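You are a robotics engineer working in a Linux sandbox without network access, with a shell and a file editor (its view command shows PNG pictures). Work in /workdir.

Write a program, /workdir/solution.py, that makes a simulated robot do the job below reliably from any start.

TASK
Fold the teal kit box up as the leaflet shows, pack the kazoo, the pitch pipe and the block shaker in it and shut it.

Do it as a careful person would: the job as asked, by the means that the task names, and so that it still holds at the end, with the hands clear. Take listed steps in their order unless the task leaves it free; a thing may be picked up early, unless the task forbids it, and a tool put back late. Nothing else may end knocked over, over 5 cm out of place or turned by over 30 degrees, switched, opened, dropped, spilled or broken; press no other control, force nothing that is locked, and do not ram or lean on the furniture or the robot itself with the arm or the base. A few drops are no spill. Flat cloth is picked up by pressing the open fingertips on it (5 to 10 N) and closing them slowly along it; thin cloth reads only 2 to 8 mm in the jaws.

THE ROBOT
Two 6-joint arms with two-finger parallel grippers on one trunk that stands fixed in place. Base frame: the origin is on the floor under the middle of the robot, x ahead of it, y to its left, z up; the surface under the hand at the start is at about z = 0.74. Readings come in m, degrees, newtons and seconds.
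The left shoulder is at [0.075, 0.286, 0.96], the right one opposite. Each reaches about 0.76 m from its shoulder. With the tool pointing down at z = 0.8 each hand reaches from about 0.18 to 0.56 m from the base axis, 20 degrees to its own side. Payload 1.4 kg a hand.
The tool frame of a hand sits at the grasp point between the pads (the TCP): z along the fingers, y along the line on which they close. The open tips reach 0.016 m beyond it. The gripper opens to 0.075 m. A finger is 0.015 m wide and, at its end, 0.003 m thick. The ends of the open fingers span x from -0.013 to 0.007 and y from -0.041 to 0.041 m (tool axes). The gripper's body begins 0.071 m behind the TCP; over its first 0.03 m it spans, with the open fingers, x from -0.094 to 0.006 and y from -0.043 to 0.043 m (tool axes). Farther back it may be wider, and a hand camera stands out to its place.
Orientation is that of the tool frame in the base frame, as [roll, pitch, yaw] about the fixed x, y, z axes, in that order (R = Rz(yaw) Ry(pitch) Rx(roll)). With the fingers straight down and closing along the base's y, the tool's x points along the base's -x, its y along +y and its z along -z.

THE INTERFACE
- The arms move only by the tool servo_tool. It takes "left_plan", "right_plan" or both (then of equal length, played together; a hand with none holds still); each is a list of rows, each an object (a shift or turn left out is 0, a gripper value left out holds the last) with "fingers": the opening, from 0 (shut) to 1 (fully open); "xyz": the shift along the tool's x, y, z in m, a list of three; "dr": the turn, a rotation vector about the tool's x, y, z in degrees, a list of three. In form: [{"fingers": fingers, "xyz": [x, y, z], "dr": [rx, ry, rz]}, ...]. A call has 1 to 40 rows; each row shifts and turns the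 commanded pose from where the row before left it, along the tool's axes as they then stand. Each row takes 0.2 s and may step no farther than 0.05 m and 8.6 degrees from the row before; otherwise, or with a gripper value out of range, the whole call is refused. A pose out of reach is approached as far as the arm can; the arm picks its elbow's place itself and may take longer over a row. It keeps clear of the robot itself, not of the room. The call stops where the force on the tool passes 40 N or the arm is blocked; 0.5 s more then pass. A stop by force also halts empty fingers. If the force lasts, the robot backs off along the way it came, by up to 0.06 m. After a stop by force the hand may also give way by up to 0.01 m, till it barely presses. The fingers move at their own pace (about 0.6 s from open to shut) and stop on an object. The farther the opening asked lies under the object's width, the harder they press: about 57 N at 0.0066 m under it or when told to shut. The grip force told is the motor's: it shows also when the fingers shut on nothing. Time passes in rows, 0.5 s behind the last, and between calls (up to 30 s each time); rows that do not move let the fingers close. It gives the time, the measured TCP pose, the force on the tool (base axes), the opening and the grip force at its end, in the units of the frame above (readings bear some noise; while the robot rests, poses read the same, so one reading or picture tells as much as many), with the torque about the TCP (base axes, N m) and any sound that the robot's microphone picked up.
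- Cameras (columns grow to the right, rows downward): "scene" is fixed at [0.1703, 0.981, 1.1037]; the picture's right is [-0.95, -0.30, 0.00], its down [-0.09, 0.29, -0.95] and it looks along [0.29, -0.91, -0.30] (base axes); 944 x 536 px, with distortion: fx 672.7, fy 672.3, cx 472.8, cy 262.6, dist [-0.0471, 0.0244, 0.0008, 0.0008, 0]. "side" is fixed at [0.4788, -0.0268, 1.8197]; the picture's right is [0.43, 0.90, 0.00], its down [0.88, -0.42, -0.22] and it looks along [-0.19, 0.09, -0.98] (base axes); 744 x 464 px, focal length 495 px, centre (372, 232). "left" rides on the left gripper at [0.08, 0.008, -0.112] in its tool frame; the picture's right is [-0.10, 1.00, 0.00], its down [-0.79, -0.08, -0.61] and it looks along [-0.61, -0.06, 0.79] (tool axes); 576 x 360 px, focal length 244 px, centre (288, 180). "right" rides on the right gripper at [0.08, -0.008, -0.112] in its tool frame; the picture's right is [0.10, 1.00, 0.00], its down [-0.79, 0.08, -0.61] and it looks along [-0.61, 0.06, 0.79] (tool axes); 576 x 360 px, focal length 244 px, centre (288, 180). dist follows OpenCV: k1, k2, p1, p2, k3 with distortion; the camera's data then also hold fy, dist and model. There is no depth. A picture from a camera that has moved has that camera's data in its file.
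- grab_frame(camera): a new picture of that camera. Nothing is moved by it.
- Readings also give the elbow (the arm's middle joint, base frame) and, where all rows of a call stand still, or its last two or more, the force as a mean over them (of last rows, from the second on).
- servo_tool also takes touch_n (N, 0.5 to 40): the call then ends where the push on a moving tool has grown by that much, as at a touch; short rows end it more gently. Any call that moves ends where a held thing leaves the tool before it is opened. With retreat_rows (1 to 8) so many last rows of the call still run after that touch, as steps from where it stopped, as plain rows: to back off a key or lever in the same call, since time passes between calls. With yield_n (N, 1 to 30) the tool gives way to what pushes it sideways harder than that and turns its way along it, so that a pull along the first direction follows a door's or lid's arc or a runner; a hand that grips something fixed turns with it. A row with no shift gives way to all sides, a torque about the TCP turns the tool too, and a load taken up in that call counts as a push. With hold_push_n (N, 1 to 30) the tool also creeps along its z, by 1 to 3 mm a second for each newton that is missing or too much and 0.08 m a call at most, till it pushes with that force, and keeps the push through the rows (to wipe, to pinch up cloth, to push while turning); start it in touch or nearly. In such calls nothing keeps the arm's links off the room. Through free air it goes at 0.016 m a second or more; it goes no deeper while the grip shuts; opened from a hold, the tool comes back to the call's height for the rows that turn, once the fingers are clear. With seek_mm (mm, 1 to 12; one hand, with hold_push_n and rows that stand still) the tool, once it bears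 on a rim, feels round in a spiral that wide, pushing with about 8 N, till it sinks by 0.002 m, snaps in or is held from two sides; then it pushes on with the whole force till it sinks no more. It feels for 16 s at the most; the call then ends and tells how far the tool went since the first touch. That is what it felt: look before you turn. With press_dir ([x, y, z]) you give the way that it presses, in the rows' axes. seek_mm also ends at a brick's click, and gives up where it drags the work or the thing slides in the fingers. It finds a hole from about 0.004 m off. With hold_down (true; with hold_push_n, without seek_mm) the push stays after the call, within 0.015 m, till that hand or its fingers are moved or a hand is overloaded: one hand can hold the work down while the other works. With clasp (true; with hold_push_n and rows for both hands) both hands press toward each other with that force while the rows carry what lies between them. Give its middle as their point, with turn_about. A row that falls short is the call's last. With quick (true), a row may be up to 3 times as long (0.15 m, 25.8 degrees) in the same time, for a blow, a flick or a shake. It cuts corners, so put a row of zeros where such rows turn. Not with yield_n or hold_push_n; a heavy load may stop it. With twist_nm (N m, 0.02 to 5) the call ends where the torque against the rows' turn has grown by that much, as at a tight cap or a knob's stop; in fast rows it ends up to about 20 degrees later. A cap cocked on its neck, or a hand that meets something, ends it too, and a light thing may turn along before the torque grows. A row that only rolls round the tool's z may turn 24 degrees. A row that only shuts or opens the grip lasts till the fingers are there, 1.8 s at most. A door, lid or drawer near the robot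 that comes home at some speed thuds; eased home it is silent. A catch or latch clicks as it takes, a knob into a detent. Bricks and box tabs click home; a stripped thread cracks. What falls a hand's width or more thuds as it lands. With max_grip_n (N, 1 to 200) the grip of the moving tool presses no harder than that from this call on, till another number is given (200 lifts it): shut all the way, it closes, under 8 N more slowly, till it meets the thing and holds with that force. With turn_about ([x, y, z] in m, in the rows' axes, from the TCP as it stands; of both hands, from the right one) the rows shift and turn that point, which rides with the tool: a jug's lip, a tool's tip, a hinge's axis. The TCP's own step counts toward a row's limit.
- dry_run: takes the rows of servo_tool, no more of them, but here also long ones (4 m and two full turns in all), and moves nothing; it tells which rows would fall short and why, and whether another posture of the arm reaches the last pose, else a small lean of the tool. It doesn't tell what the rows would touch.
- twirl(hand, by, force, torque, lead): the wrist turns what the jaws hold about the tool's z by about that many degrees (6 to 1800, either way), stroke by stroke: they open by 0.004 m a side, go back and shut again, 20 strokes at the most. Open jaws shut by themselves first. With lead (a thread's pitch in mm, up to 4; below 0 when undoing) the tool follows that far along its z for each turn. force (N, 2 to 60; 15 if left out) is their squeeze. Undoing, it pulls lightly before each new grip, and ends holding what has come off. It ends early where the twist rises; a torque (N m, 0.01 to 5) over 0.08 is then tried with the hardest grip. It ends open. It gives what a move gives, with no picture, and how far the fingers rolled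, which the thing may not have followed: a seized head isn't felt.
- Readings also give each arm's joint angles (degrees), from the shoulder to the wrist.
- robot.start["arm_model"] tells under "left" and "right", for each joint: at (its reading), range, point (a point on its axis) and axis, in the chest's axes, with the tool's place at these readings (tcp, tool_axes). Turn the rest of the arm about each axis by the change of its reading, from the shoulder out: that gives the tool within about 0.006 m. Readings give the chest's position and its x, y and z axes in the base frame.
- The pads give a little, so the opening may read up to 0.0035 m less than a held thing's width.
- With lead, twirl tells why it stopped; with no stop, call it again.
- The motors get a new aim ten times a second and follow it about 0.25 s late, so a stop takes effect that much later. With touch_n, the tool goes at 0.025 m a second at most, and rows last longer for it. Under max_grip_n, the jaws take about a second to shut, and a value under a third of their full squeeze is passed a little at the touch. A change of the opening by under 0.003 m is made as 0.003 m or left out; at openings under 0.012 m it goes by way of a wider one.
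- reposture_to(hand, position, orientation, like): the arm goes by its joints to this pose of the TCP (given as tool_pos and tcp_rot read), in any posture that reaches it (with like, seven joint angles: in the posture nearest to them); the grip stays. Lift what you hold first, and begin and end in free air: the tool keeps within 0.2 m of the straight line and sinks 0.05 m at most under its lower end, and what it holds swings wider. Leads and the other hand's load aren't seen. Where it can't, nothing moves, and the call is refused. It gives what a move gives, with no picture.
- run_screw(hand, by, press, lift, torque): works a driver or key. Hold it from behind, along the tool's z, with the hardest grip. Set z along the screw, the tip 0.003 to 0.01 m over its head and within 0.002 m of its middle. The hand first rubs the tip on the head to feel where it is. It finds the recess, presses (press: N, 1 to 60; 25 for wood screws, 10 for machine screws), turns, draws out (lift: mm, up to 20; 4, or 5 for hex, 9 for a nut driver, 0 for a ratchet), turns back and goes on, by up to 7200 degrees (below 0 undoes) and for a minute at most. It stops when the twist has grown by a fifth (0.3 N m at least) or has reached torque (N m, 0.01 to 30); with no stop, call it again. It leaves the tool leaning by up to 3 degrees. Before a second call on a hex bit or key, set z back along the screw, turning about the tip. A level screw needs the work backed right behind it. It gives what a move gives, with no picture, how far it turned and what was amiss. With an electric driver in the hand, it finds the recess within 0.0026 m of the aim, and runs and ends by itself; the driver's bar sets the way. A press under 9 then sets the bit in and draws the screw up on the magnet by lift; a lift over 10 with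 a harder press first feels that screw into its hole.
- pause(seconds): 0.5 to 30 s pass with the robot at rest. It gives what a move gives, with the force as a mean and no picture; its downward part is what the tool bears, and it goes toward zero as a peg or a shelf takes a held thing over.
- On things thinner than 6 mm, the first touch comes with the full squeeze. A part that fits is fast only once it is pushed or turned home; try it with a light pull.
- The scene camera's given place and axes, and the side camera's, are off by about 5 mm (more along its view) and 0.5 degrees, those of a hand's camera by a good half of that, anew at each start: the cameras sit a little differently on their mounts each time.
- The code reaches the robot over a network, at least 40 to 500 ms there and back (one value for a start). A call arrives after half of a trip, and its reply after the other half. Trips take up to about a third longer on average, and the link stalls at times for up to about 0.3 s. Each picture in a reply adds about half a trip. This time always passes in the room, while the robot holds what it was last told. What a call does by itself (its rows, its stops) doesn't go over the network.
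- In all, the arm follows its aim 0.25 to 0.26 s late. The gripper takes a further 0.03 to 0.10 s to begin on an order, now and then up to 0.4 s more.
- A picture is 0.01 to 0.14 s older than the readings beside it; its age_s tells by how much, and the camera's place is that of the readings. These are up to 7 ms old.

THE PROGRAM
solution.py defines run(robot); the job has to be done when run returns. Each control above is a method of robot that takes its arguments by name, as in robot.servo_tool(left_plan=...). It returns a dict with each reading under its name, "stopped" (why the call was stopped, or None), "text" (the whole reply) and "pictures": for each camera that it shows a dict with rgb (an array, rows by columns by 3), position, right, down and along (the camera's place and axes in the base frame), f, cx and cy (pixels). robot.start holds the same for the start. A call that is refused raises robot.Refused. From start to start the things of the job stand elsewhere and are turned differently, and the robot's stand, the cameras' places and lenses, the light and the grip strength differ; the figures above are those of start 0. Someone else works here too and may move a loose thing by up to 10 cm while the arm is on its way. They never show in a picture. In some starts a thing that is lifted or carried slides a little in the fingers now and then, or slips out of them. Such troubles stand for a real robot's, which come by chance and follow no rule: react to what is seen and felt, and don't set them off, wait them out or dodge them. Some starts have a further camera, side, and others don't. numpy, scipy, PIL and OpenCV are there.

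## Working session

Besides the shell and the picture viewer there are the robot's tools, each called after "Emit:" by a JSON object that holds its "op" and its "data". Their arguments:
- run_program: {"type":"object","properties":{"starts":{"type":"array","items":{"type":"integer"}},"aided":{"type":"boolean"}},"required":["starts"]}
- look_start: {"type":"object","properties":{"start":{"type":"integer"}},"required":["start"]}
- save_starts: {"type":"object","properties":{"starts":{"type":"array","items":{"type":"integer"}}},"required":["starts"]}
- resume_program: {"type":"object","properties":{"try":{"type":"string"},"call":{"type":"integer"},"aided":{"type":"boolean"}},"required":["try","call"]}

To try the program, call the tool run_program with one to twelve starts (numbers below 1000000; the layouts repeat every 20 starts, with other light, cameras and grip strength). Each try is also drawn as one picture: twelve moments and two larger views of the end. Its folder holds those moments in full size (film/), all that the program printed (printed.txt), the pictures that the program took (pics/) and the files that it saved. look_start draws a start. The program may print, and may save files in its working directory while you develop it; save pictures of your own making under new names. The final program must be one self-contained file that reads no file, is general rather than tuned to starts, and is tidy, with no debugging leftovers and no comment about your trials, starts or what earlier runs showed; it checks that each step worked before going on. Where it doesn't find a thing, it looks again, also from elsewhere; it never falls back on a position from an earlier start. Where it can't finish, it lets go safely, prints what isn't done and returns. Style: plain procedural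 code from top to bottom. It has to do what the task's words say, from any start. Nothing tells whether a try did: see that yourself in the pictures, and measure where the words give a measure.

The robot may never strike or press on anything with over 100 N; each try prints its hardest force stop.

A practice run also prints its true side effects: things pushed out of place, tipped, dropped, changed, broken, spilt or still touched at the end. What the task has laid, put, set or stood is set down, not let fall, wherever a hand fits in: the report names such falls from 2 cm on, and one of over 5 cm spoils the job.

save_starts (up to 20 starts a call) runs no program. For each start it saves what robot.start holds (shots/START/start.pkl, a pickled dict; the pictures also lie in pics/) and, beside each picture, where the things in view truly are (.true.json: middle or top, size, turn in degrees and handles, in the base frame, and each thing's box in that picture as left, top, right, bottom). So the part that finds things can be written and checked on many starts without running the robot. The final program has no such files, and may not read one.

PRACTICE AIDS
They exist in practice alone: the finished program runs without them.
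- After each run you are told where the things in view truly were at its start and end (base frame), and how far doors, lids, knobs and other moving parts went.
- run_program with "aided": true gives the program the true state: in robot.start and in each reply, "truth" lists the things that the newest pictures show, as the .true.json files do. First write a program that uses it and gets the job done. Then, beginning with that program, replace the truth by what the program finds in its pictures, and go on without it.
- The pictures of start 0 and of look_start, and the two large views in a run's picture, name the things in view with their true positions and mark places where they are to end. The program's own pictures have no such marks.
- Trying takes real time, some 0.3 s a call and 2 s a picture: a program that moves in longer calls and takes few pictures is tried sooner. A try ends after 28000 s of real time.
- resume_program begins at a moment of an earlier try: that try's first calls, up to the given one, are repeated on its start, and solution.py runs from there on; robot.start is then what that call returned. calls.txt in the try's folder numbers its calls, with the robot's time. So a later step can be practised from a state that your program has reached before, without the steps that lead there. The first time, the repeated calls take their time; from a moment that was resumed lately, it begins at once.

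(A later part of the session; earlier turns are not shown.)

```bash
cd /workdir && wc -l src/*.py && cat src/a_core.py
```

```text
  405 src/a_core.py
  341 src/b_vis.py
  184 src/c_find.py
  416 src/d_fold.py
  290 src/e_pack.py
   72 src/f_main.py
  129 src/z_dev.py
 1837 total
import re
from itertools import product

import cv2
import numpy as np
from scipy.ndimage import map_coordinates
from scipy.spatial.transform import Rotation

HANDS = ('left', 'right')
MM = 0.001
TABLE_Z = 0.74
JOINTS = [0, 1, 3, 4, 5, 6]                               # the six real joints among the seven readings
FRICTION_LAG = np.array([0.25, 0.8, 0.35, 0.25, 0.4, 0.35])  # degrees by which a moving joint trails its aim
STIFFNESS = np.array([70, 68, 70, 16, 10, 10.0])          # N m per radian by which a joint is held off its aim
SAG = np.array([0, 0.05, 0.1, 0.25, 0.03, 0])             # degrees of unread give per N m of weight
ERRORS = np.array([1, 1, 1.5, 2.5, 2.2, 3.5, 3, 3, 3, 0.3, 0.3, 0.3, 3, 3, 3])   # usual sizes of an arm's part of est
TIP = np.array([0, 0, 0.018])                             # fingertip in the tool frame
ROOT = np.array([-0.087, 0, -0.057])                      # corner of the fingers' broad roots
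HAND_CORNERS = [np.array(corner) * MM for corner in product((-94, 100), (-50, 50), (-90, -200))]  # from the fingertips
UP = np.array([0, 0, 1.0])
NO_PUSH = np.zeros(3)
WORK_X, FRONT_Y, LID_Y = 365, 100, 40                     # mm: where the box is slid to fold its front, and then its lid

# What the program knows. est holds, per hand, six joint offsets (degrees), the camera's shift (mm) and
# turn (degrees) on its mount and the shift (mm) of the arm's base, and then the box's x, y (mm) and yaw (degrees).
S = {}
CAL = {'left': slice(0, 15), 'right': slice(15, 30)}
BOX = slice(30, 33)


class Failed(Exception):
    """A step could not be done."""


class Stopped(Failed):
    """A move was stopped by a jolt, or because the fingers lost touch with what was between them."""


# ---------------------------------------------------------------- geometry

def turn(v):
    """Rotation matrix of a rotation vector given in degrees."""
    return cv2.Rodrigues(np.radians(np.asarray(v, float)))[0]


def turn_of(R):
    """Rotation vector, in degrees, of a rotation matrix."""
    return Rotation.from_matrix(R).as_rotvec(degrees=True)


def unit(v):
    v = np.asarray(v, float)
    return v / np.linalg.norm(v)


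def aim(yaw, lean=(0, 0)):
    """Tool orientation: fingers down, camera looking towards yaw, then turned about x and y by lean."""
    return turn([lean[0], lean[1], 0]) @ turn([0, 0, yaw]) @ np.diag([-1.0, 1, -1])


def box_frame(place=None):
    """Origin (middle of the box's floor, on the table) and axes of the box; its +y points to the lid."""
    x, y, yaw = S['est'][BOX] if place is None else place
    return np.array([x * MM, y * MM, TABLE_Z]), turn([0, 0, yaw])


def at(xyz, R, fingers=None, push=(0, 0, 0)):
    """A waypoint from the fingertips' place (mm), orientation, opening (mm) and push (N) in the box's frame."""
    origin, axes = box_frame()
    return origin + axes @ np.asarray(xyz, float) * MM, axes @ R, fingers, axes @ push


# ---------------------------------------------------------------- arms

def load_arm(start, hand):
    model = start['arm_model'][hand]
    chest, axes = np.array(start['chest position']), np.array(start['chest axes']).T
    return {'at': np.array(model['at'])[JOINTS], 'range': np.array(model['range'])[JOINTS],
            'point': np.array(model['point'])[JOINTS] @ axes.T + chest,
            'axis': np.array([axes @ unit(model['axis'][j]) for j in JOINTS]),
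            'tcp': axes @ model['tcp'] + chest,
            'R': Rotation.from_matrix(axes @ np.array(model['tool_axes']).T).as_matrix()}


def forward(hand, q):
    """TCP position and orientation, and the joints' points and axes, at the joint angles q."""
    arm = S['arm'][hand]
    R, t, points, axes = np.eye(3), np.zeros(3), [], []
    for point, axis, angle in zip(arm['point'], arm['axis'], q - arm['at']):
        points.append(R @ point + t)
        axes.append(R @ axis)
        Q = turn(axis * angle)
        t, R = R @ (point - Q @ point) + t, R @ Q
    return R @ arm['tcp'] + t, R @ arm['R'], np.array(points), np.array(axes)


def inverse(hand, p, R, q, limits=None):
    """Joint angles near q for a TCP pose, and by how much (m) they miss it."""
    limits = S['arm'][hand]['range'] + [-2, 2] if limits is None else limits
    q = np.array(q, float)
    for _ in range(40):
        here, axes_here, points, axes = forward(hand, q)
        miss = np.r_[p - here, 0.1 * np.radians(turn_of(R @ axes_here.T))]
        if np.linalg.norm(miss) < 2e-5:
            break
        J = np.r_[np.cross(axes, here - points).T, 0.1 * axes.T]
        step = np.degrees(np.linalg.solve(J.T @ J + 1e-5 * np.eye(6), J.T @ miss))
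        q = np.clip(q + step * min(1, 15 / (abs(step).max() + 1e-9)), limits[:, 0], limits[:, 1])
    return q, np.linalg.norm(miss)


def offsets(hand, q, est=None):
    """True joint angles less the read ones: a fixed part and the give under the arm's weight."""
    p, R, points, axes = forward(hand, q)
    weights = [((points[1] + points[2]) / 2, 13, 2), ((points[2] + points[3]) / 2, 10, 3),
               (points[4], 5, 4), (p + R @ [-0.044, 0, -0.12], 10, 6)]
    torque = np.zeros(6)
    for where, newtons, joints in weights:
        arms = where - points[:joints]
        torque[:joints] += newtons * (arms[:, 0] * axes[:joints, 1] - arms[:, 1] * axes[:joints, 0])
    return (S['est'] if est is None else est)[CAL[hand]][:6] + SAG * torque


def true_forward(hand, q, est=None):
    """Like forward, but where the arm truly stands at the joint readings q."""
    p, R, points, axes = forward(hand, q + offsets(hand, q, est))
    shift = (S['est'] if est is None else est)[CAL[hand]][12:] * MM
    return p + shift, R, points + shift, axes


def read_pose(hand):
    reply = S['reply']
    return (np.array(reply[hand + '_tool_pos']),
            Rotation.from_euler('xyz', reply[hand + '_tcp_rot'], degrees=True).as_matrix())


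def read_joints(hand):
    return inverse(hand, *read_pose(hand), np.array(S['reply'][hand + '_joint angles'])[JOINTS])[0]


def tip_pose(hand):
    """Where the fingertips truly are, in the base frame."""
    p, R = true_forward(hand, read_joints(hand))[:2]
    return p + R @ TIP, R


def tip_in_box(hand):
    origin, axes = box_frame()
    return (tip_pose(hand)[0] - origin) @ axes / MM


def gap_of(hand):
    return S['reply'][hand + '_finger_gap'] / MM


def joints_for(hand, p, R, q):
    """The joint readings at which the fingertips truly have this pose."""
    tcp, shift = p - R @ TIP - S['est'][CAL[hand]][12:] * MM, offsets(hand, q)
    true, miss = inverse(hand, tcp, R, q + shift, S['arm'][hand]['range'] + shift[:, None] + [1.5, -1.5])
    return true - offsets(hand, true), miss


def take_up(hand):
    """Start counting the hand's commands from where it stands."""
    q = read_joints(hand)
    S['hand'][hand] = {'command': read_pose(hand), 'goal': tip_pose(hand), 'push': NO_PUSH, 'q': q,
                       'lead': np.zeros(6), 'travels': 0}


def resync(hand, gain):
    """In free air, take this share of the joints' error for an error in where the command lies; tell it as joint angles."""
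    state = S['hand'][hand]
    aimed = state['q'] + FRICTION_LAG * state['lead'] + gain * (read_joints(hand) - state['q'])
    state['command'] = forward(hand, aimed)[:2]
    return aimed


def expect_errors(hand):
    """The joints may be off by degrees, but the base is then shifted so that the tool reads about true in front of it."""
    arm = S['arm'][hand]
    q = inverse(hand, np.array([0.4, 0.9 * arm['point'][0][1], 0.85]), aim(0), arm['at'])[0]
    p, _, points, axes = forward(hand, q)
    effect = np.eye(15)
    effect[12:, :6] = -np.radians(np.cross(axes, p - points)).T / MM
    S['est'][CAL[hand]][12:] = effect[12:, :6] @ offsets(hand, q)
    S['cov'][CAL[hand], CAL[hand]] = effect @ np.diag(ERRORS ** 2) @ effect.T


def begin(robot):
    S.update(robot=robot, reply=robot.start, arm={hand: load_arm(robot.start, hand) for hand in HANDS}, hand={},
             bearing=dict.fromkeys(HANDS, TIP), est=np.zeros(33), cov=np.zeros((33, 33)), mounted=[],
             angles={}, landing={}, clicks=0, loose=None, items={}, source=None, again=False)
    for hand in HANDS:
        expect_errors(hand)
        take_up(hand)
    box_may_have_moved(30, 8)


def row_to(hand, q, fingers):
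    """The row that takes the hand's command to the joint angles q."""
    state = S['hand'][hand]
    p0, R0 = state['command']
    p, R = forward(hand, q)[:2]
    row = {'xyz': (R0.T @ (p - p0)).tolist(), 'dr': turn_of(R0.T @ R).tolist()}
    if fingers is not None:
        row['fingers'] = float(np.clip(fingers / 75, 0, 1))
    state['command'] = p, R
    return row


def step_to(hand, q, fingers, push):
    """The row to the joint angles q, with each joint aimed ahead by what friction and the push hold it back."""
    state = S['hand'][hand]
    p, R, points, axes = true_forward(hand, q)
    give = np.degrees(np.cross(axes, p + R @ S['bearing'][hand] - points) @ push / STIFFNESS)
    state['lead'] = np.clip(state['lead'] + (q - state['q']) / 0.2, -1, 1)
    state.update(q=q, goal=(p + R @ TIP, R), push=push)
    return row_to(hand, q + FRICTION_LAG * state['lead'] + give, fingers)


def solve(hand, poses):
    """Joint angles and openings along these fingertip poses."""
    q, path = S['hand'][hand]['q'], []
    for p, R, fingers, push in poses:
        q, miss = joints_for(hand, p, R, q)
        if miss > 0.004:
            raise Failed(f'the {hand} hand cannot reach {p.round(3).tolist()}')
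        path.append((q, fingers, push))
    return path


def play(paths, grip=None):
    """Send joint paths of equal length, 40 rows to a call."""
    for first in range(0, len(next(iter(paths.values()))), 40):
        send({hand: [step_to(hand, *row) for row in path[first:first + 40]] for hand, path in paths.items()}, grip)


def travel(hand, *waypoints):
    """Go through free air by the joints."""
    q0, path = S['hand'][hand]['q'], []
    for q, fingers, push in solve(hand, waypoints):
        n = int(np.ceil(max(np.linalg.norm((q - q0) * [1.2, 1.2, 1, 0, 0, 0]) / 3.5, abs(q - q0).sum() / 8, abs(q - q0).max() / 5.5, 0.1)))
        path += [(q0 + (q - q0) * i / n, fingers, push) for i in range(1, n + 1)]
        q0 = q
    play({hand: path})
    S['hand'][hand]['travels'] += 1
    resync(hand, max(0.2, 1 / S['hand'][hand]['travels']))


def move(step=30, angle=6, rest=0, grip=None, **paths):
    """Move one hand or both together through waypoints (position, orientation, opening in mm or None)."""
    legs = max(len(path) for path in paths.values())
    last = {hand: (*S['hand'][hand]['goal'], S['hand'][hand]['push']) for hand in paths}
    poses = {hand: [] for hand in paths}
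    for k in range(legs):
        ends = {hand: path[min(k, len(path) - 1)] for hand, path in paths.items()}
        turns = {hand: turn_of(last[hand][1].T @ ends[hand][1]) for hand in paths}
        n = int(np.ceil(max(max(np.linalg.norm(ends[hand][0] - last[hand][0]) / MM / step,
                                np.linalg.norm(turns[hand]) / angle,
                                np.linalg.norm(ends[hand][3] - last[hand][2]) / 3, 0.1) for hand in paths)))
        for hand, (p, R, fingers, push) in ends.items():
            p0, R0, push0 = last[hand]
            poses[hand] += [(p0 + (p - p0) * s, R0 @ turn(turns[hand] * s), fingers, push0 + (push - push0) * s)
                            for s in np.arange(1, n + 1) / n]
            last[hand] = p, R, push
    play({hand: solve(hand, poses[hand] + poses[hand][-1:] * rest) for hand in paths}, grip)


def insist(hand, waypoints, **how):
    """Move through waypoints, and go on after the stops that the springy card sets off."""
    for waypoint in waypoints:
        for _ in range(4):
            try:
                move(**how, **{hand: [waypoint]})
                break
            except Stopped:
                pass


def listen(reply):
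    """Keep a call's readings, and count the clicks that it heard."""
    S['reply'] = reply
    S['clicks'] += sum(line.count('click') for line in reply['text'].splitlines() if 'heard' in line)
    return reply


def send(rows, grip=None):
    """Make one call. A stop also takes the push off a hand that holds the box, so that is put on again."""
    limit = {} if grip is None else {'max_grip_n': grip}
    try:
        reply = listen(S['robot'].servo_tool(**{hand + '_plan': plan for hand, plan in rows.items()}, **limit))
        shortfalls = [float(metres) for metres in re.findall(r'short by ([\d.]+) m', reply['text'])]
        stop, trouble = reply['stopped'], max(shortfalls, default=0) > 0.012 and 'out of reach'
        for hand in rows if shortfalls else ():
            S['hand'][hand]['travels'] = 0
    except S['robot'].Refused as why:
        stop, trouble = None, why
    if stop or trouble:
        pushes = {hand: S['hand'][hand]['push'] for hand in HANDS if stop and hand not in rows and holds(hand)}
        for hand in HANDS if stop else rows:
            take_up(hand)
        for hand, push in pushes.items():
            move(**{hand: [(*S['hand'][hand]['goal'], None, push)]})
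        raise (Stopped if stop else Failed)(f'a move was cut short ({stop or trouble})')


def wait(seconds):
    listen(S['robot'].pause(seconds=seconds))


def settle(hand):
    """In free air, trim the command till the fingertips stand as near their goal as the sticking joints allow."""
    state = S['hand'][hand]
    for _ in range(3):
        if np.linalg.norm(tip_pose(hand)[0] - state['goal'][0]) < 2.5 * MM:
            break
        error, aimed = state['q'] - read_joints(hand), resync(hand, 0.6)
        state['lead'] = np.where(abs(error) > 0.35, np.sign(error), state['lead'])
        change = state['q'] + FRICTION_LAG * state['lead'] - aimed
        send({hand: [row_to(hand, aimed + share * change, None) for share in (0.3, 0.6, 0.85, 1)]})


def close_on(hand, newtons):
    """Shut the fingers with this force, and tell the opening (mm) at which they stop."""
    for _ in range(3):
        before = gap_of(hand)
        try:
            send({hand: [{'fingers': 0}]}, newtons)
        except Stopped:
            continue
        if abs(gap_of(hand) - before) < 0.5:
            break
    return gap_of(hand)


def outward(hand, p):
    """The level direction from the arm's base to a place."""
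    return unit([*(p - S['arm'][hand]['point'][0])[:2], 0])


def clears_trunk(hand, p, R):
    """Whether the hand keeps clear of the robot's own body in this pose; near it, the robot is asked."""
    if min((p + R @ corner)[0] for corner in HAND_CORNERS) > 0.24:
        return True
    state = S['hand'][hand]
    command, q = state['command'], joints_for(hand, p - [0.01, 0, 0.004], R, state['q'])[0]
    rows = [row_to(hand, state['q'] + (q - state['q']) * i / 9, 75) for i in range(1, 10)]
    state['command'] = command
    return not re.search(r'short: row [\d, ]*9', S['robot'].dry_run(**{hand + '_plan': rows})['text'])


def reaches(hand, p, R):
    """Whether the arm takes this pose with room to spare, neither stretched nor cramped."""
    wrist = p - 0.2 * R[:, 2] - S['arm'][hand]['point'][0]
    return (np.linalg.norm(wrist[:2]) > 0.22
            and joints_for(hand, p + 0.012 * outward(hand, p), R, S['hand'][hand]['q'])[1] < 0.0005
            and clears_trunk(hand, p, R))


def leant(hand, places, R):
    """The orientation R, leant to or from the arm's base as little as lets it reach all these places."""
    across = np.cross(outward(hand, np.mean(places, 0)), UP)
    for lean in sorted(range(-44, 70, 4), key=abs):
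        if all(reaches(hand, p, turn(across * lean) @ R) for p in places):
            return turn(across * lean) @ R
    raise Failed(f'the {hand} hand cannot reach {places[0].round(3).tolist()}')


def tipped(hand, waypoints):
    """The least turn, about the line on which the fingers close, that brings these waypoints within reach."""
    for degrees in (0, -5, 5, -10, 10, -15, 15, -20, 20, -25, -30):
        if all(reaches(hand, p, R @ turn([0, degrees, 0])) for p, R, *_ in waypoints):
            return turn([0, degrees, 0])
    raise Failed(f'the {hand} hand cannot reach {waypoints[0][0].round(3).tolist()}')


def lift(hand, height=75, fingers=None):
    """Take the push off and go straight up till the fingertips are at least this high."""
    p, R = S['hand'][hand]['goal']
    above = np.r_[p[:2], max(p[2], TABLE_Z + height * MM)]
    insist(hand, [(p, R, fingers, NO_PUSH)], grip=200, rest=0 if fingers is None else 2)
    S['bearing'][hand] = TIP
    insist(hand, [(above, leant(hand, [above], R), fingers, NO_PUSH)], step=15)


def park(hand):
    """Take a hand up and out to its own side."""
    side = 1 if hand == 'left' else -1
    if S['hand'][hand]['goal'][0][2] < TABLE_Z + 0.07:
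        lift(hand, 90)
    travel(hand, (np.array([0.32, side * 0.42, 0.98]), aim(side * 15, (0, -10)), 0, NO_PUSH))


def holds(hand):
    return S['hand'][hand]['push'][2] < -5


def hold_down(hand, xyz, R, newtons=13):
    """Press the shut fingertips on a spot of the box, and leave them there."""
    places = [at(np.add(xyz, (0, 0, z)), R)[0] for z in (75, 10, 0)]
    R = leant(hand, places, at(xyz, R)[1])
    travel(hand, (places[0], R, 0, NO_PUSH))
    move(step=15, **{hand: [(places[1], R, 0, NO_PUSH)]})
    settle(hand)
    move(step=3, **{hand: [(places[2], R, 0, -push * UP) for push in (0, 1.5, 3, 3, 4.5, newtons)]})
```

```bash
cd /workdir && cat src/b_vis.py
```

```text
# ---------------------------------------------------------------- the box's shape

def both_halves(half):
    return half + [(-x, y) for x, y in half[::-1]]


def mirrored(outline):
    return [(-x, y) for x, y in outline[::-1]]


CARD = 3.0
SIDE = [(81.5, -83.2), (126.6, -83.2), (126.6, 83.2), (81.5, 83.2)]
FRONT_EAR = [(84.5, -83.2), (84.5, -140.8), (114.5, -140.8), (125.6, -121), (125.6, -83.2)]
BACK_EAR = [(84.5, 83.2), (125.6, 83.2), (125.6, 114), (114.5, 134), (84.5, 134)]
WING = [(77, 136.5), (86, 139.5), (96, 147.5), (105, 160), (113.5, 178), (113.5, 274), (77, 288)]
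# Each panel of the flat blank, in mm: the panel that it hangs on, a point and the axis of its crease, its outline.
PANELS = {
    'floor': (None, (0, 0), (0, 0), both_halves([(81.5, -86.5), (81.5, 86.5)])),
    'near side': ('floor', (-81.5, 0), (0, 1), mirrored(SIDE)),
    'far side': ('floor', (81.5, 0), (0, -1), SIDE),
    'near front ear': ('near side', (0, -83.2), (-1, 0), mirrored(FRONT_EAR)),
    'far front ear': ('far side', (0, -83.2), (-1, 0), FRONT_EAR),
    'near back ear': ('near side', (0, 83.2), (1, 0), mirrored(BACK_EAR)),
    'far back ear': ('far side', (0, 83.2), (1, 0), BACK_EAR),
    'front wall': ('floor', (0, -86.5), (-1, 0), both_halves([(83, -131.7), (83, -86.5)])),
    'wall top': ('front wall', (0, -131.7), (-1, 0), both_halves([(79, -138.4), (79, -131.7)])),
    'inner wall': ('wall top', (0, -138.4), (-1, 0), both_halves(
        [(27.5, -180.8), (29.5, -183.4), (60.5, -183.4), (62.5, -180.8), (76.5, -180.8), (79, -138.4)])),
    'back wall': ('floor', (0, 86.5), (1, 0), both_halves([(81.5, 86.5), (81.5, 131.6)])),
    'lid': ('back wall', (0, 131.6), (1, 0), both_halves([(77, 131.6), (77, 295.2)])),
    'near wing': ('lid', (-77, 0), (0, 1), mirrored(WING)),
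    'far wing': ('lid', (77, 0), (0, -1), WING),
    'lid flap': ('lid', (0, 295.2), (1, 0), both_halves([(72.5, 295.2), (60, 331.2)])),
}


def panel_frames(angles):
    """For each panel the rotation and shift that take it from the flat blank to its folded place."""
    frames = {}
    for name, (parent, point, axis, _) in PANELS.items():
        R0, t0 = frames.get(parent, (np.eye(3), np.array([0, 0, CARD / 2])))
        R, p = turn(np.array([*axis, 0]) * angles.get(name, 0)), np.array([*point, 0])
        frames[name] = R0 @ R, R0 @ (p - R @ p) + t0
    return frames


def on_panel(name, xyz, angles=None):
    """Where a point of the flat blank (z from the card's middle) stands in the box's frame."""
    R, t = panel_frames(S['angles'] if angles is None else angles)[name]
    return np.asarray(xyz, float) @ R.T + t


def angle(*names):
    return sum(S['angles'].get(name, 0) for name in names)


def hangs_on(panel, crease):
    return panel is not None and (panel == crease or hangs_on(PANELS[panel][0], crease))


def rim_samples(spacing=4.0):
    """Points along every panel's outline, with the outline's direction and the panel's number."""
    points, ways, owners = [], [], []
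    for number, panel in enumerate(PANELS.values()):
        outline = np.array(panel[3], float)
        for a, b in zip(outline, np.roll(outline, -1, 0)):
            n = int(np.linalg.norm(b - a) / spacing)
            for i in range(n):
                points.append([*(a + (b - a) * (i + 0.5) / n), 0])
                ways.append([*unit(b - a), 0])
                owners.append(number)
    return np.array(points), np.array(ways), np.array(owners)


def blank_raster():
    """The number of the panel at each quarter millimetre of the flat blank, and -1 beside it."""
    raster = np.full((2200, 1120), -1, np.int8)
    for number, panel in enumerate(PANELS.values()):
        cv2.fillPoly(raster, [np.round((panel[3] - RASTER_CORNER) * 64 - 8).astype(np.int32)], number, shift=4)
    return raster


RASTER_CORNER = np.array([-140, -200])
RASTER = blank_raster()
RIM, RIM_WAY, RIM_OWNER = rim_samples()


def cast(p, rays, frames, names=PANELS, behind=None):
    """How far rays from p go till they meet these panels, and whether they meet a teal face or a cut edge."""
    def panel_at(xy):
        column, row = np.clip((xy - RASTER_CORNER) * 4, 0, np.array(RASTER.shape[::-1]) - 1).astype(int).T
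        return RASTER[row, column]

    depth, teal = behind or (np.full(len(rays), 1e6), np.zeros(len(rays), bool))
    for number, name in enumerate(PANELS):
        if name in names:
            A, t = frames[name]
            start, ways = (p - t) @ A, rays @ A
            near, far = [(np.sign(start[2]) * face * CARD / 2 - start[2]) / (ways[:, 2] + 1e-12) for face in (1, -1)]
            first, last = [panel_at(start[:2] + s[:, None] * ways[:, :2]) for s in (near, far)]
            distance = np.where(first == number, near, far)
            hit = ((first == number) | (last == number)) & (distance > 0) & (distance < depth)
            depth, teal = np.where(hit, distance, depth), np.where(hit, first >= 0, teal)
    return depth, teal


# ---------------------------------------------------------------- pictures

def camera_axes(picture):
    return Rotation.from_matrix(np.array([picture['right'], picture['down'], picture['along']]).T).as_matrix()


def project(picture, p, R, points):
    """Pixels of points for a camera at p with the axes R."""
    q = (points - p) @ R
    xy = q[..., :2] / np.maximum(q[..., 2:], 1e-6)
    if 'dist' in picture:
        k1, k2 = picture['dist'][:2]
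        r2 = np.minimum((xy ** 2).sum(-1, keepdims=True), 1.5)
        xy = xy * (1 + k1 * r2 + k2 * r2 ** 2)
    return xy * [picture['f'], picture.get('fy', picture['f'])] + [picture['cx'] - 0.5, picture['cy'] - 0.5]


def sample(image, pixels):
    return map_coordinates(image, [pixels[..., 1], pixels[..., 0]], order=1, mode='nearest')


def rays_through(picture, R, pixels):
    """Directions, of depth 1, through pixels of a hand's camera."""
    xy = (pixels - [picture['cx'] - 0.5, picture['cy'] - 0.5]) / picture['f']
    return np.c_[xy, np.ones(len(xy))] @ R.T


def beside_gripper(picture, gap):
    """1 for the pixels of a hand's camera that its own gripper does not cover."""
    half = gap / 2
    finger = np.array([(7, half, 16), (7, half + 3, 16), (-13, half, 16), (7, half + 23, -47),
                       (7, half + 25, -70), (-60, half, -60)])
    body = np.array([(x, y, z) for x in (-60, 7) for y in (-46, 46) for z in (-64, -90)])
    covered = np.zeros(picture['rgb'].shape[:2], np.uint8)
    for part in (finger, finger * [1, -1, 1], body):
        corners = project(picture, *camera_on_hand(picture, S['est']), part * MM)
        cv2.fillConvexPoly(covered, cv2.convexHull(corners.astype(np.int32)), 1)
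    return 1 - cv2.dilate(covered, np.ones((13, 13), np.uint8)).astype(np.float32)


def prepared(picture, hand=None):
    """A picture with its colour layers; a hand's also with the joint readings and the camera's nominal mount."""
    picture = dict(picture, hand=hand, usable=np.ones(picture['rgb'].shape[:2], np.float32))
    if hand:
        p, R = read_pose(hand)
        picture.update(q=read_joints(hand), gap=gap_of(hand),
                       mount=(R.T @ (picture['position'] - p), R.T @ camera_axes(picture)))
        picture['usable'] = beside_gripper(picture, picture['gap'])
    r, g, b = cv2.GaussianBlur(picture['rgb'].astype(np.float32), (0, 0), 0.7).transpose(2, 0, 1)
    share = 2 * (np.minimum(g, b) - r) / (g + b + 30)
    picture.update(level=(g + b) / 2 - r, share=share, green=g,
                   teal=np.clip((share - 0.17) / 0.12, -1, 1) * np.clip(np.maximum(r, g) / 20, 0, 1) * picture['usable'])
    return picture


def grab(camera):
    return prepared(S['robot'].grab_frame(camera=camera)['pictures'][camera], camera if camera in HANDS else None)


def camera_on_hand(picture, est):
    cal = est[CAL[picture['hand']]]
    return picture['mount'][0] + cal[6:9] * MM, turn(cal[9:12]) @ picture['mount'][1]


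def camera_pose(picture, est=None):
    """True place (m) and axes of a camera in the base frame."""
    if not picture['hand']:
        return np.array(picture['position']), camera_axes(picture)
    est = S['est'] if est is None else est
    p, R = true_forward(picture['hand'], picture['q'], est)[:2]
    shift, axes = camera_on_hand(picture, est)
    return p + R @ shift, R @ axes


def camera_in_box(picture, est=None):
    p, R = camera_pose(picture, est)
    origin, axes = box_frame(None if est is None else est[BOX])
    return (p - origin) @ axes / MM, axes.T @ R


def slopes(function):
    """Jacobian of a function of the estimate."""
    value = function(S['est'])
    return np.array([(function(S['est'] + 0.01 * e) - value) / 0.01 for e in np.eye(len(S['est']))]).T


def find_tip(rgb, near, half=20, zoom=4):
    """Pixel of a fingertip's apex: the top of the grey finger against the coloured card."""
    u, v = np.round(near).astype(int) - half
    patch = cv2.resize(rgb[v:v + 2 * half, u:u + 2 * half].astype(np.float32), None, fx=zoom, fy=zoom,
                       interpolation=cv2.INTER_CUBIC)
    colour = patch[..., 1:].mean(2) - patch[..., 0]
    card = np.median(colour[:6 * zoom])
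    count, labels, stats, _ = cv2.connectedComponentsWithStats((colour < card / 2).astype(np.uint8))
    if card < 25 or count < 2:
        return None
    finger = 1 + np.argmax(stats[1:, 4] * (stats[1:, 1] + stats[1:, 3] == len(patch)))
    top = stats[finger, 1]
    columns = np.nonzero(labels[top:top + 2 * zoom] == finger)[1]
    if top < 3 or np.ptp(columns) > 8 * zoom:
        return None
    return np.array([u + (columns.mean() + 0.5) / zoom, v + top / zoom]) - 0.5


def learn_mount(picture):
    """Correct the camera's place on the hand by where the open fingertips show."""
    half = (picture['gap'] / 2 + 1.5) * MM
    apexes = np.array([[0.0065, -half, 0.015], [0.0065, half, 0.015]])

    def expected(est):
        return project(picture, *camera_on_hand(picture, est), apexes).ravel()

    seen = [find_tip(picture['rgb'], pixel) for pixel in expected(S['est']).reshape(2, 2)]
    if any(pixel is None for pixel in seen):
        return False
    J, surprise = slopes(expected), np.ravel(seen) - expected(S['est'])
    spread = J @ S['cov'] @ J.T + 0.4 ** 2 * np.eye(4)
    if surprise @ np.linalg.solve(spread, surprise) > 25:
        return False
    gain = S['cov'] @ J.T @ np.linalg.inv(spread)
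    S['est'] = S['est'] + gain @ surprise
    S['cov'] = S['cov'] - gain @ J @ S['cov']
    return True


def edge_matches(picture, p, R, angles, reach, ignore):
    """Points where the model's teal ends, their normals in the picture, and how far along these it truly ends.

    Also tells the panels of these points, and of all that were looked for.
    """
    frames = panel_frames(angles)
    A, t = (np.array(part)[RIM_OWNER] for part in zip(*frames.values()))
    facing = np.sign(((p - t) * A[:, :, 2]).sum(1, keepdims=True))
    middle, way = np.einsum('nij,nj->ni', A, RIM) + t, np.einsum('nij,nj->ni', A, RIM_WAY) * facing
    points = np.r_[middle + facing * A[:, :, 2] * CARD / 2, middle - facing * A[:, :, 2] * CARD / 2]
    owners, pixels = np.tile(RIM_OWNER, 2), project(picture, p, R, points)
    along = project(picture, p, R, points + 0.1 * np.r_[way, -way]) - pixels
    normals = np.c_[-along[:, 1], along[:, 0]] / (np.linalg.norm(along, axis=1, keepdims=True) + 1e-12)
    distance = (points - p) @ R[:, 2]
    keep = (pixels > 3).all(1) & (pixels < np.array(picture['teal'].shape[::-1]) - 4).all(1) & (distance > 20)
    keep &= (sample(picture['usable'], pixels) > 0.9) & ~ignore[owners]
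    points, owners, pixels, normals, distance = (part[keep] for part in (points, owners, pixels, normals, distance))
    (depth_in, teal_in), (depth_out, teal_out), (_, teal_far) = (
        cast(p, rays_through(picture, R, pixels + k * normals), frames) for k in (-1.2, 1.2, 7 if reach > 8 else 1.8))
    keep = teal_in & ~teal_out & ~teal_far & (np.minimum(abs(depth_in - distance), abs(depth_out - distance)) < 8)
    points, owners, pixels, normals = (part[keep] for part in (points, owners, pixels, normals))

    steps = np.arange(-reach - 3, reach + 3.01, 0.5)
    lines = pixels[:, None] + steps[None, :, None] * normals[:, None]
    level, share, green, usable = (sample(picture[layer], lines) for layer in ('level', 'share', 'green', 'usable'))
    drop = level[:, 4:-8] - level[:, 8:-4]
    beyond = share[:, 12:] if reach > 8 else np.minimum(share[:, 9:-3], share[:, 12:])
    card = (share > 0.25) | ((green < 14) & (reach <= 8))   # in deep shade the teal is black
    score = drop / (green[:, :-12] + 40) * (card[:, :-12] & (beyond < 0.17) & (usable[:, 12:] > 0.5))
    score *= np.exp(-0.5 * (steps[6:-6] / reach) ** 2)
    rows, best = np.arange(len(score)), np.clip(score.argmax(1), 1, score.shape[1] - 2)
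    a, b, c = drop[rows, best - 1], drop[rows, best], drop[rows, best + 1]
    shifts = steps[6:-6][best] + 0.5 * np.clip(0.5 * (a - c) / np.minimum(a - 2 * b + c, -1e-3), -1, 1)
    found = score[rows, best] > 0.08
    return points[found], normals[found], shifts[found], owners[found], owners


def best_cover(picture, p, R, creases, candidates, every=1):
    """Of these sets of angles for the creases, the one with which the model's teal covers the picture's best."""
    rows, columns = 2 * np.array(np.nonzero(picture['teal'][::2, ::2]))[:, ::every]
    rays, evidence = rays_through(picture, R, np.c_[columns, rows]), picture['teal'][rows, columns]
    moving = [name for name in PANELS if any(hangs_on(name, crease) for crease in creases)]
    behind = cast(p, rays, panel_frames(S['angles']), set(PANELS) - set(moving))

    def cover(degrees):
        return evidence @ cast(p, rays, panel_frames({**S['angles'], **dict(zip(creases, degrees))}), moving, behind)[1]

    return dict(zip(creases, max(candidates, key=cover)))


def best_angles(picture, p, R, creases):
    """Search the angles of these creases, coarsely and then finely."""
    step = 3 * len(creases)
    best = best_cover(picture, p, R, creases, product(range(0, 115, step), repeat=len(creases)), len(creases) ** 2)
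    return best_cover(picture, p, R, creases, product(*(a + np.arange(-2, 3) * step / 3 for a in best.values())))


def fit_box(picture, creases=()):
    """Fit the box's edges in a hand's picture; correct the estimate and these creases' angles, and tell if it fits."""
    p0, R0 = camera_in_box(picture)

    def view(est):
        p, R = camera_in_box(picture, est)
        return np.r_[p, turn_of(R @ R0.T)]

    H = slopes(view)
    view_cov = H @ S['cov'] @ H.T + np.diag(np.square([1.2, 1.2, 0.8, 0.2, 0.2, 0.2]))
    prior = np.eye(6 + len(creases)) / 6.0 ** 2
    prior[:6, :6] = np.linalg.inv(view_cov)
    moved_by = np.array([[hangs_on(name, crease) for name in PANELS] for crease in creases], bool).reshape(-1, len(PANELS))
    loose = np.array([hangs_on(name, S['loose']) for name in PANELS])
    x, start, unknown = np.zeros(len(prior)), dict(S['angles']), moved_by.any(0)
    for reach in (40, 30, 20, 12, 8, 5, 6, 4, 3, 3):
        p, R = p0 + x[:3], turn(x[3:6]) @ R0
        if reach == 6 and creases:
            start.update(best_angles(picture, p, R, creases))
            unknown[:] = False
        angles = {**start, **{crease: start.get(crease, 0) + d for crease, d in zip(creases, x[6:])}}
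        points, normals, shifts, owners, sought = edge_matches(picture, p, R, angles, reach, unknown | loose)
        if len(points) < 12:
            return False
        motions = [-np.tile(e, (len(points), 1)) for e in np.eye(3)]
        motions += [-np.radians(np.cross(e, points - p)) for e in np.eye(3)]
        for crease, moves in zip(creases, moved_by):
            A, t = panel_frames(angles)[crease]
            hinge, axis = (A[:, :2] @ part for part in PANELS[crease][1:3])
            motions.append(np.radians(np.cross(axis, points - hinge - t)) * moves[owners, None])
        pixels = project(picture, p, R, points)
        J = np.array([((project(picture, p, R, points + 0.01 * m) - pixels) * normals).sum(1) / 0.01 for m in motions]).T
        scale, change = max(0.7, reach / 4), np.zeros(len(x))
        for k in range(5):
            weights = (1 / (1 + ((shifts - J @ change) / scale) ** 2) ** 2 if k else np.full(len(J), 0.25)) / (2 * scale) ** 2
            information = J.T @ (J * weights[:, None]) + prior
            change = np.linalg.solve(information, J.T @ (weights * shifts) - prior @ x)
        x += change
    good = abs(shifts - J @ change) < 1.3
    S['fit'] = (p0 + x[:3], turn(x[3:6]) @ R0, {**start, **{crease: start[crease] + d for crease, d in zip(creases, x[6:])}}, good.sum(), len(J), len(sought), x, [int((good & moves[owners]).sum()) for moves in moved_by])  # DEV
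    if good.sum() < max(40, 0.4 * len(sought)) or any(moves[owners[good]].sum() < 0.3 * moves[sought].sum() - 3 for moves in moved_by):
        return False
    gain = S['cov'] @ H.T @ prior[:6, :6]
    S['est'] = S['est'] + gain @ x[:6]
    S['cov'] = S['cov'] - gain @ (view_cov - np.linalg.inv(information)[:6, :6]) @ gain.T
    S['angles'].update({crease: start[crease] + d for crease, d in zip(creases, x[6:])})
    return True


def box_may_have_moved(mm, degrees):
    S['cov'][BOX, BOX] += np.diag(np.square([mm, mm, degrees]))
```

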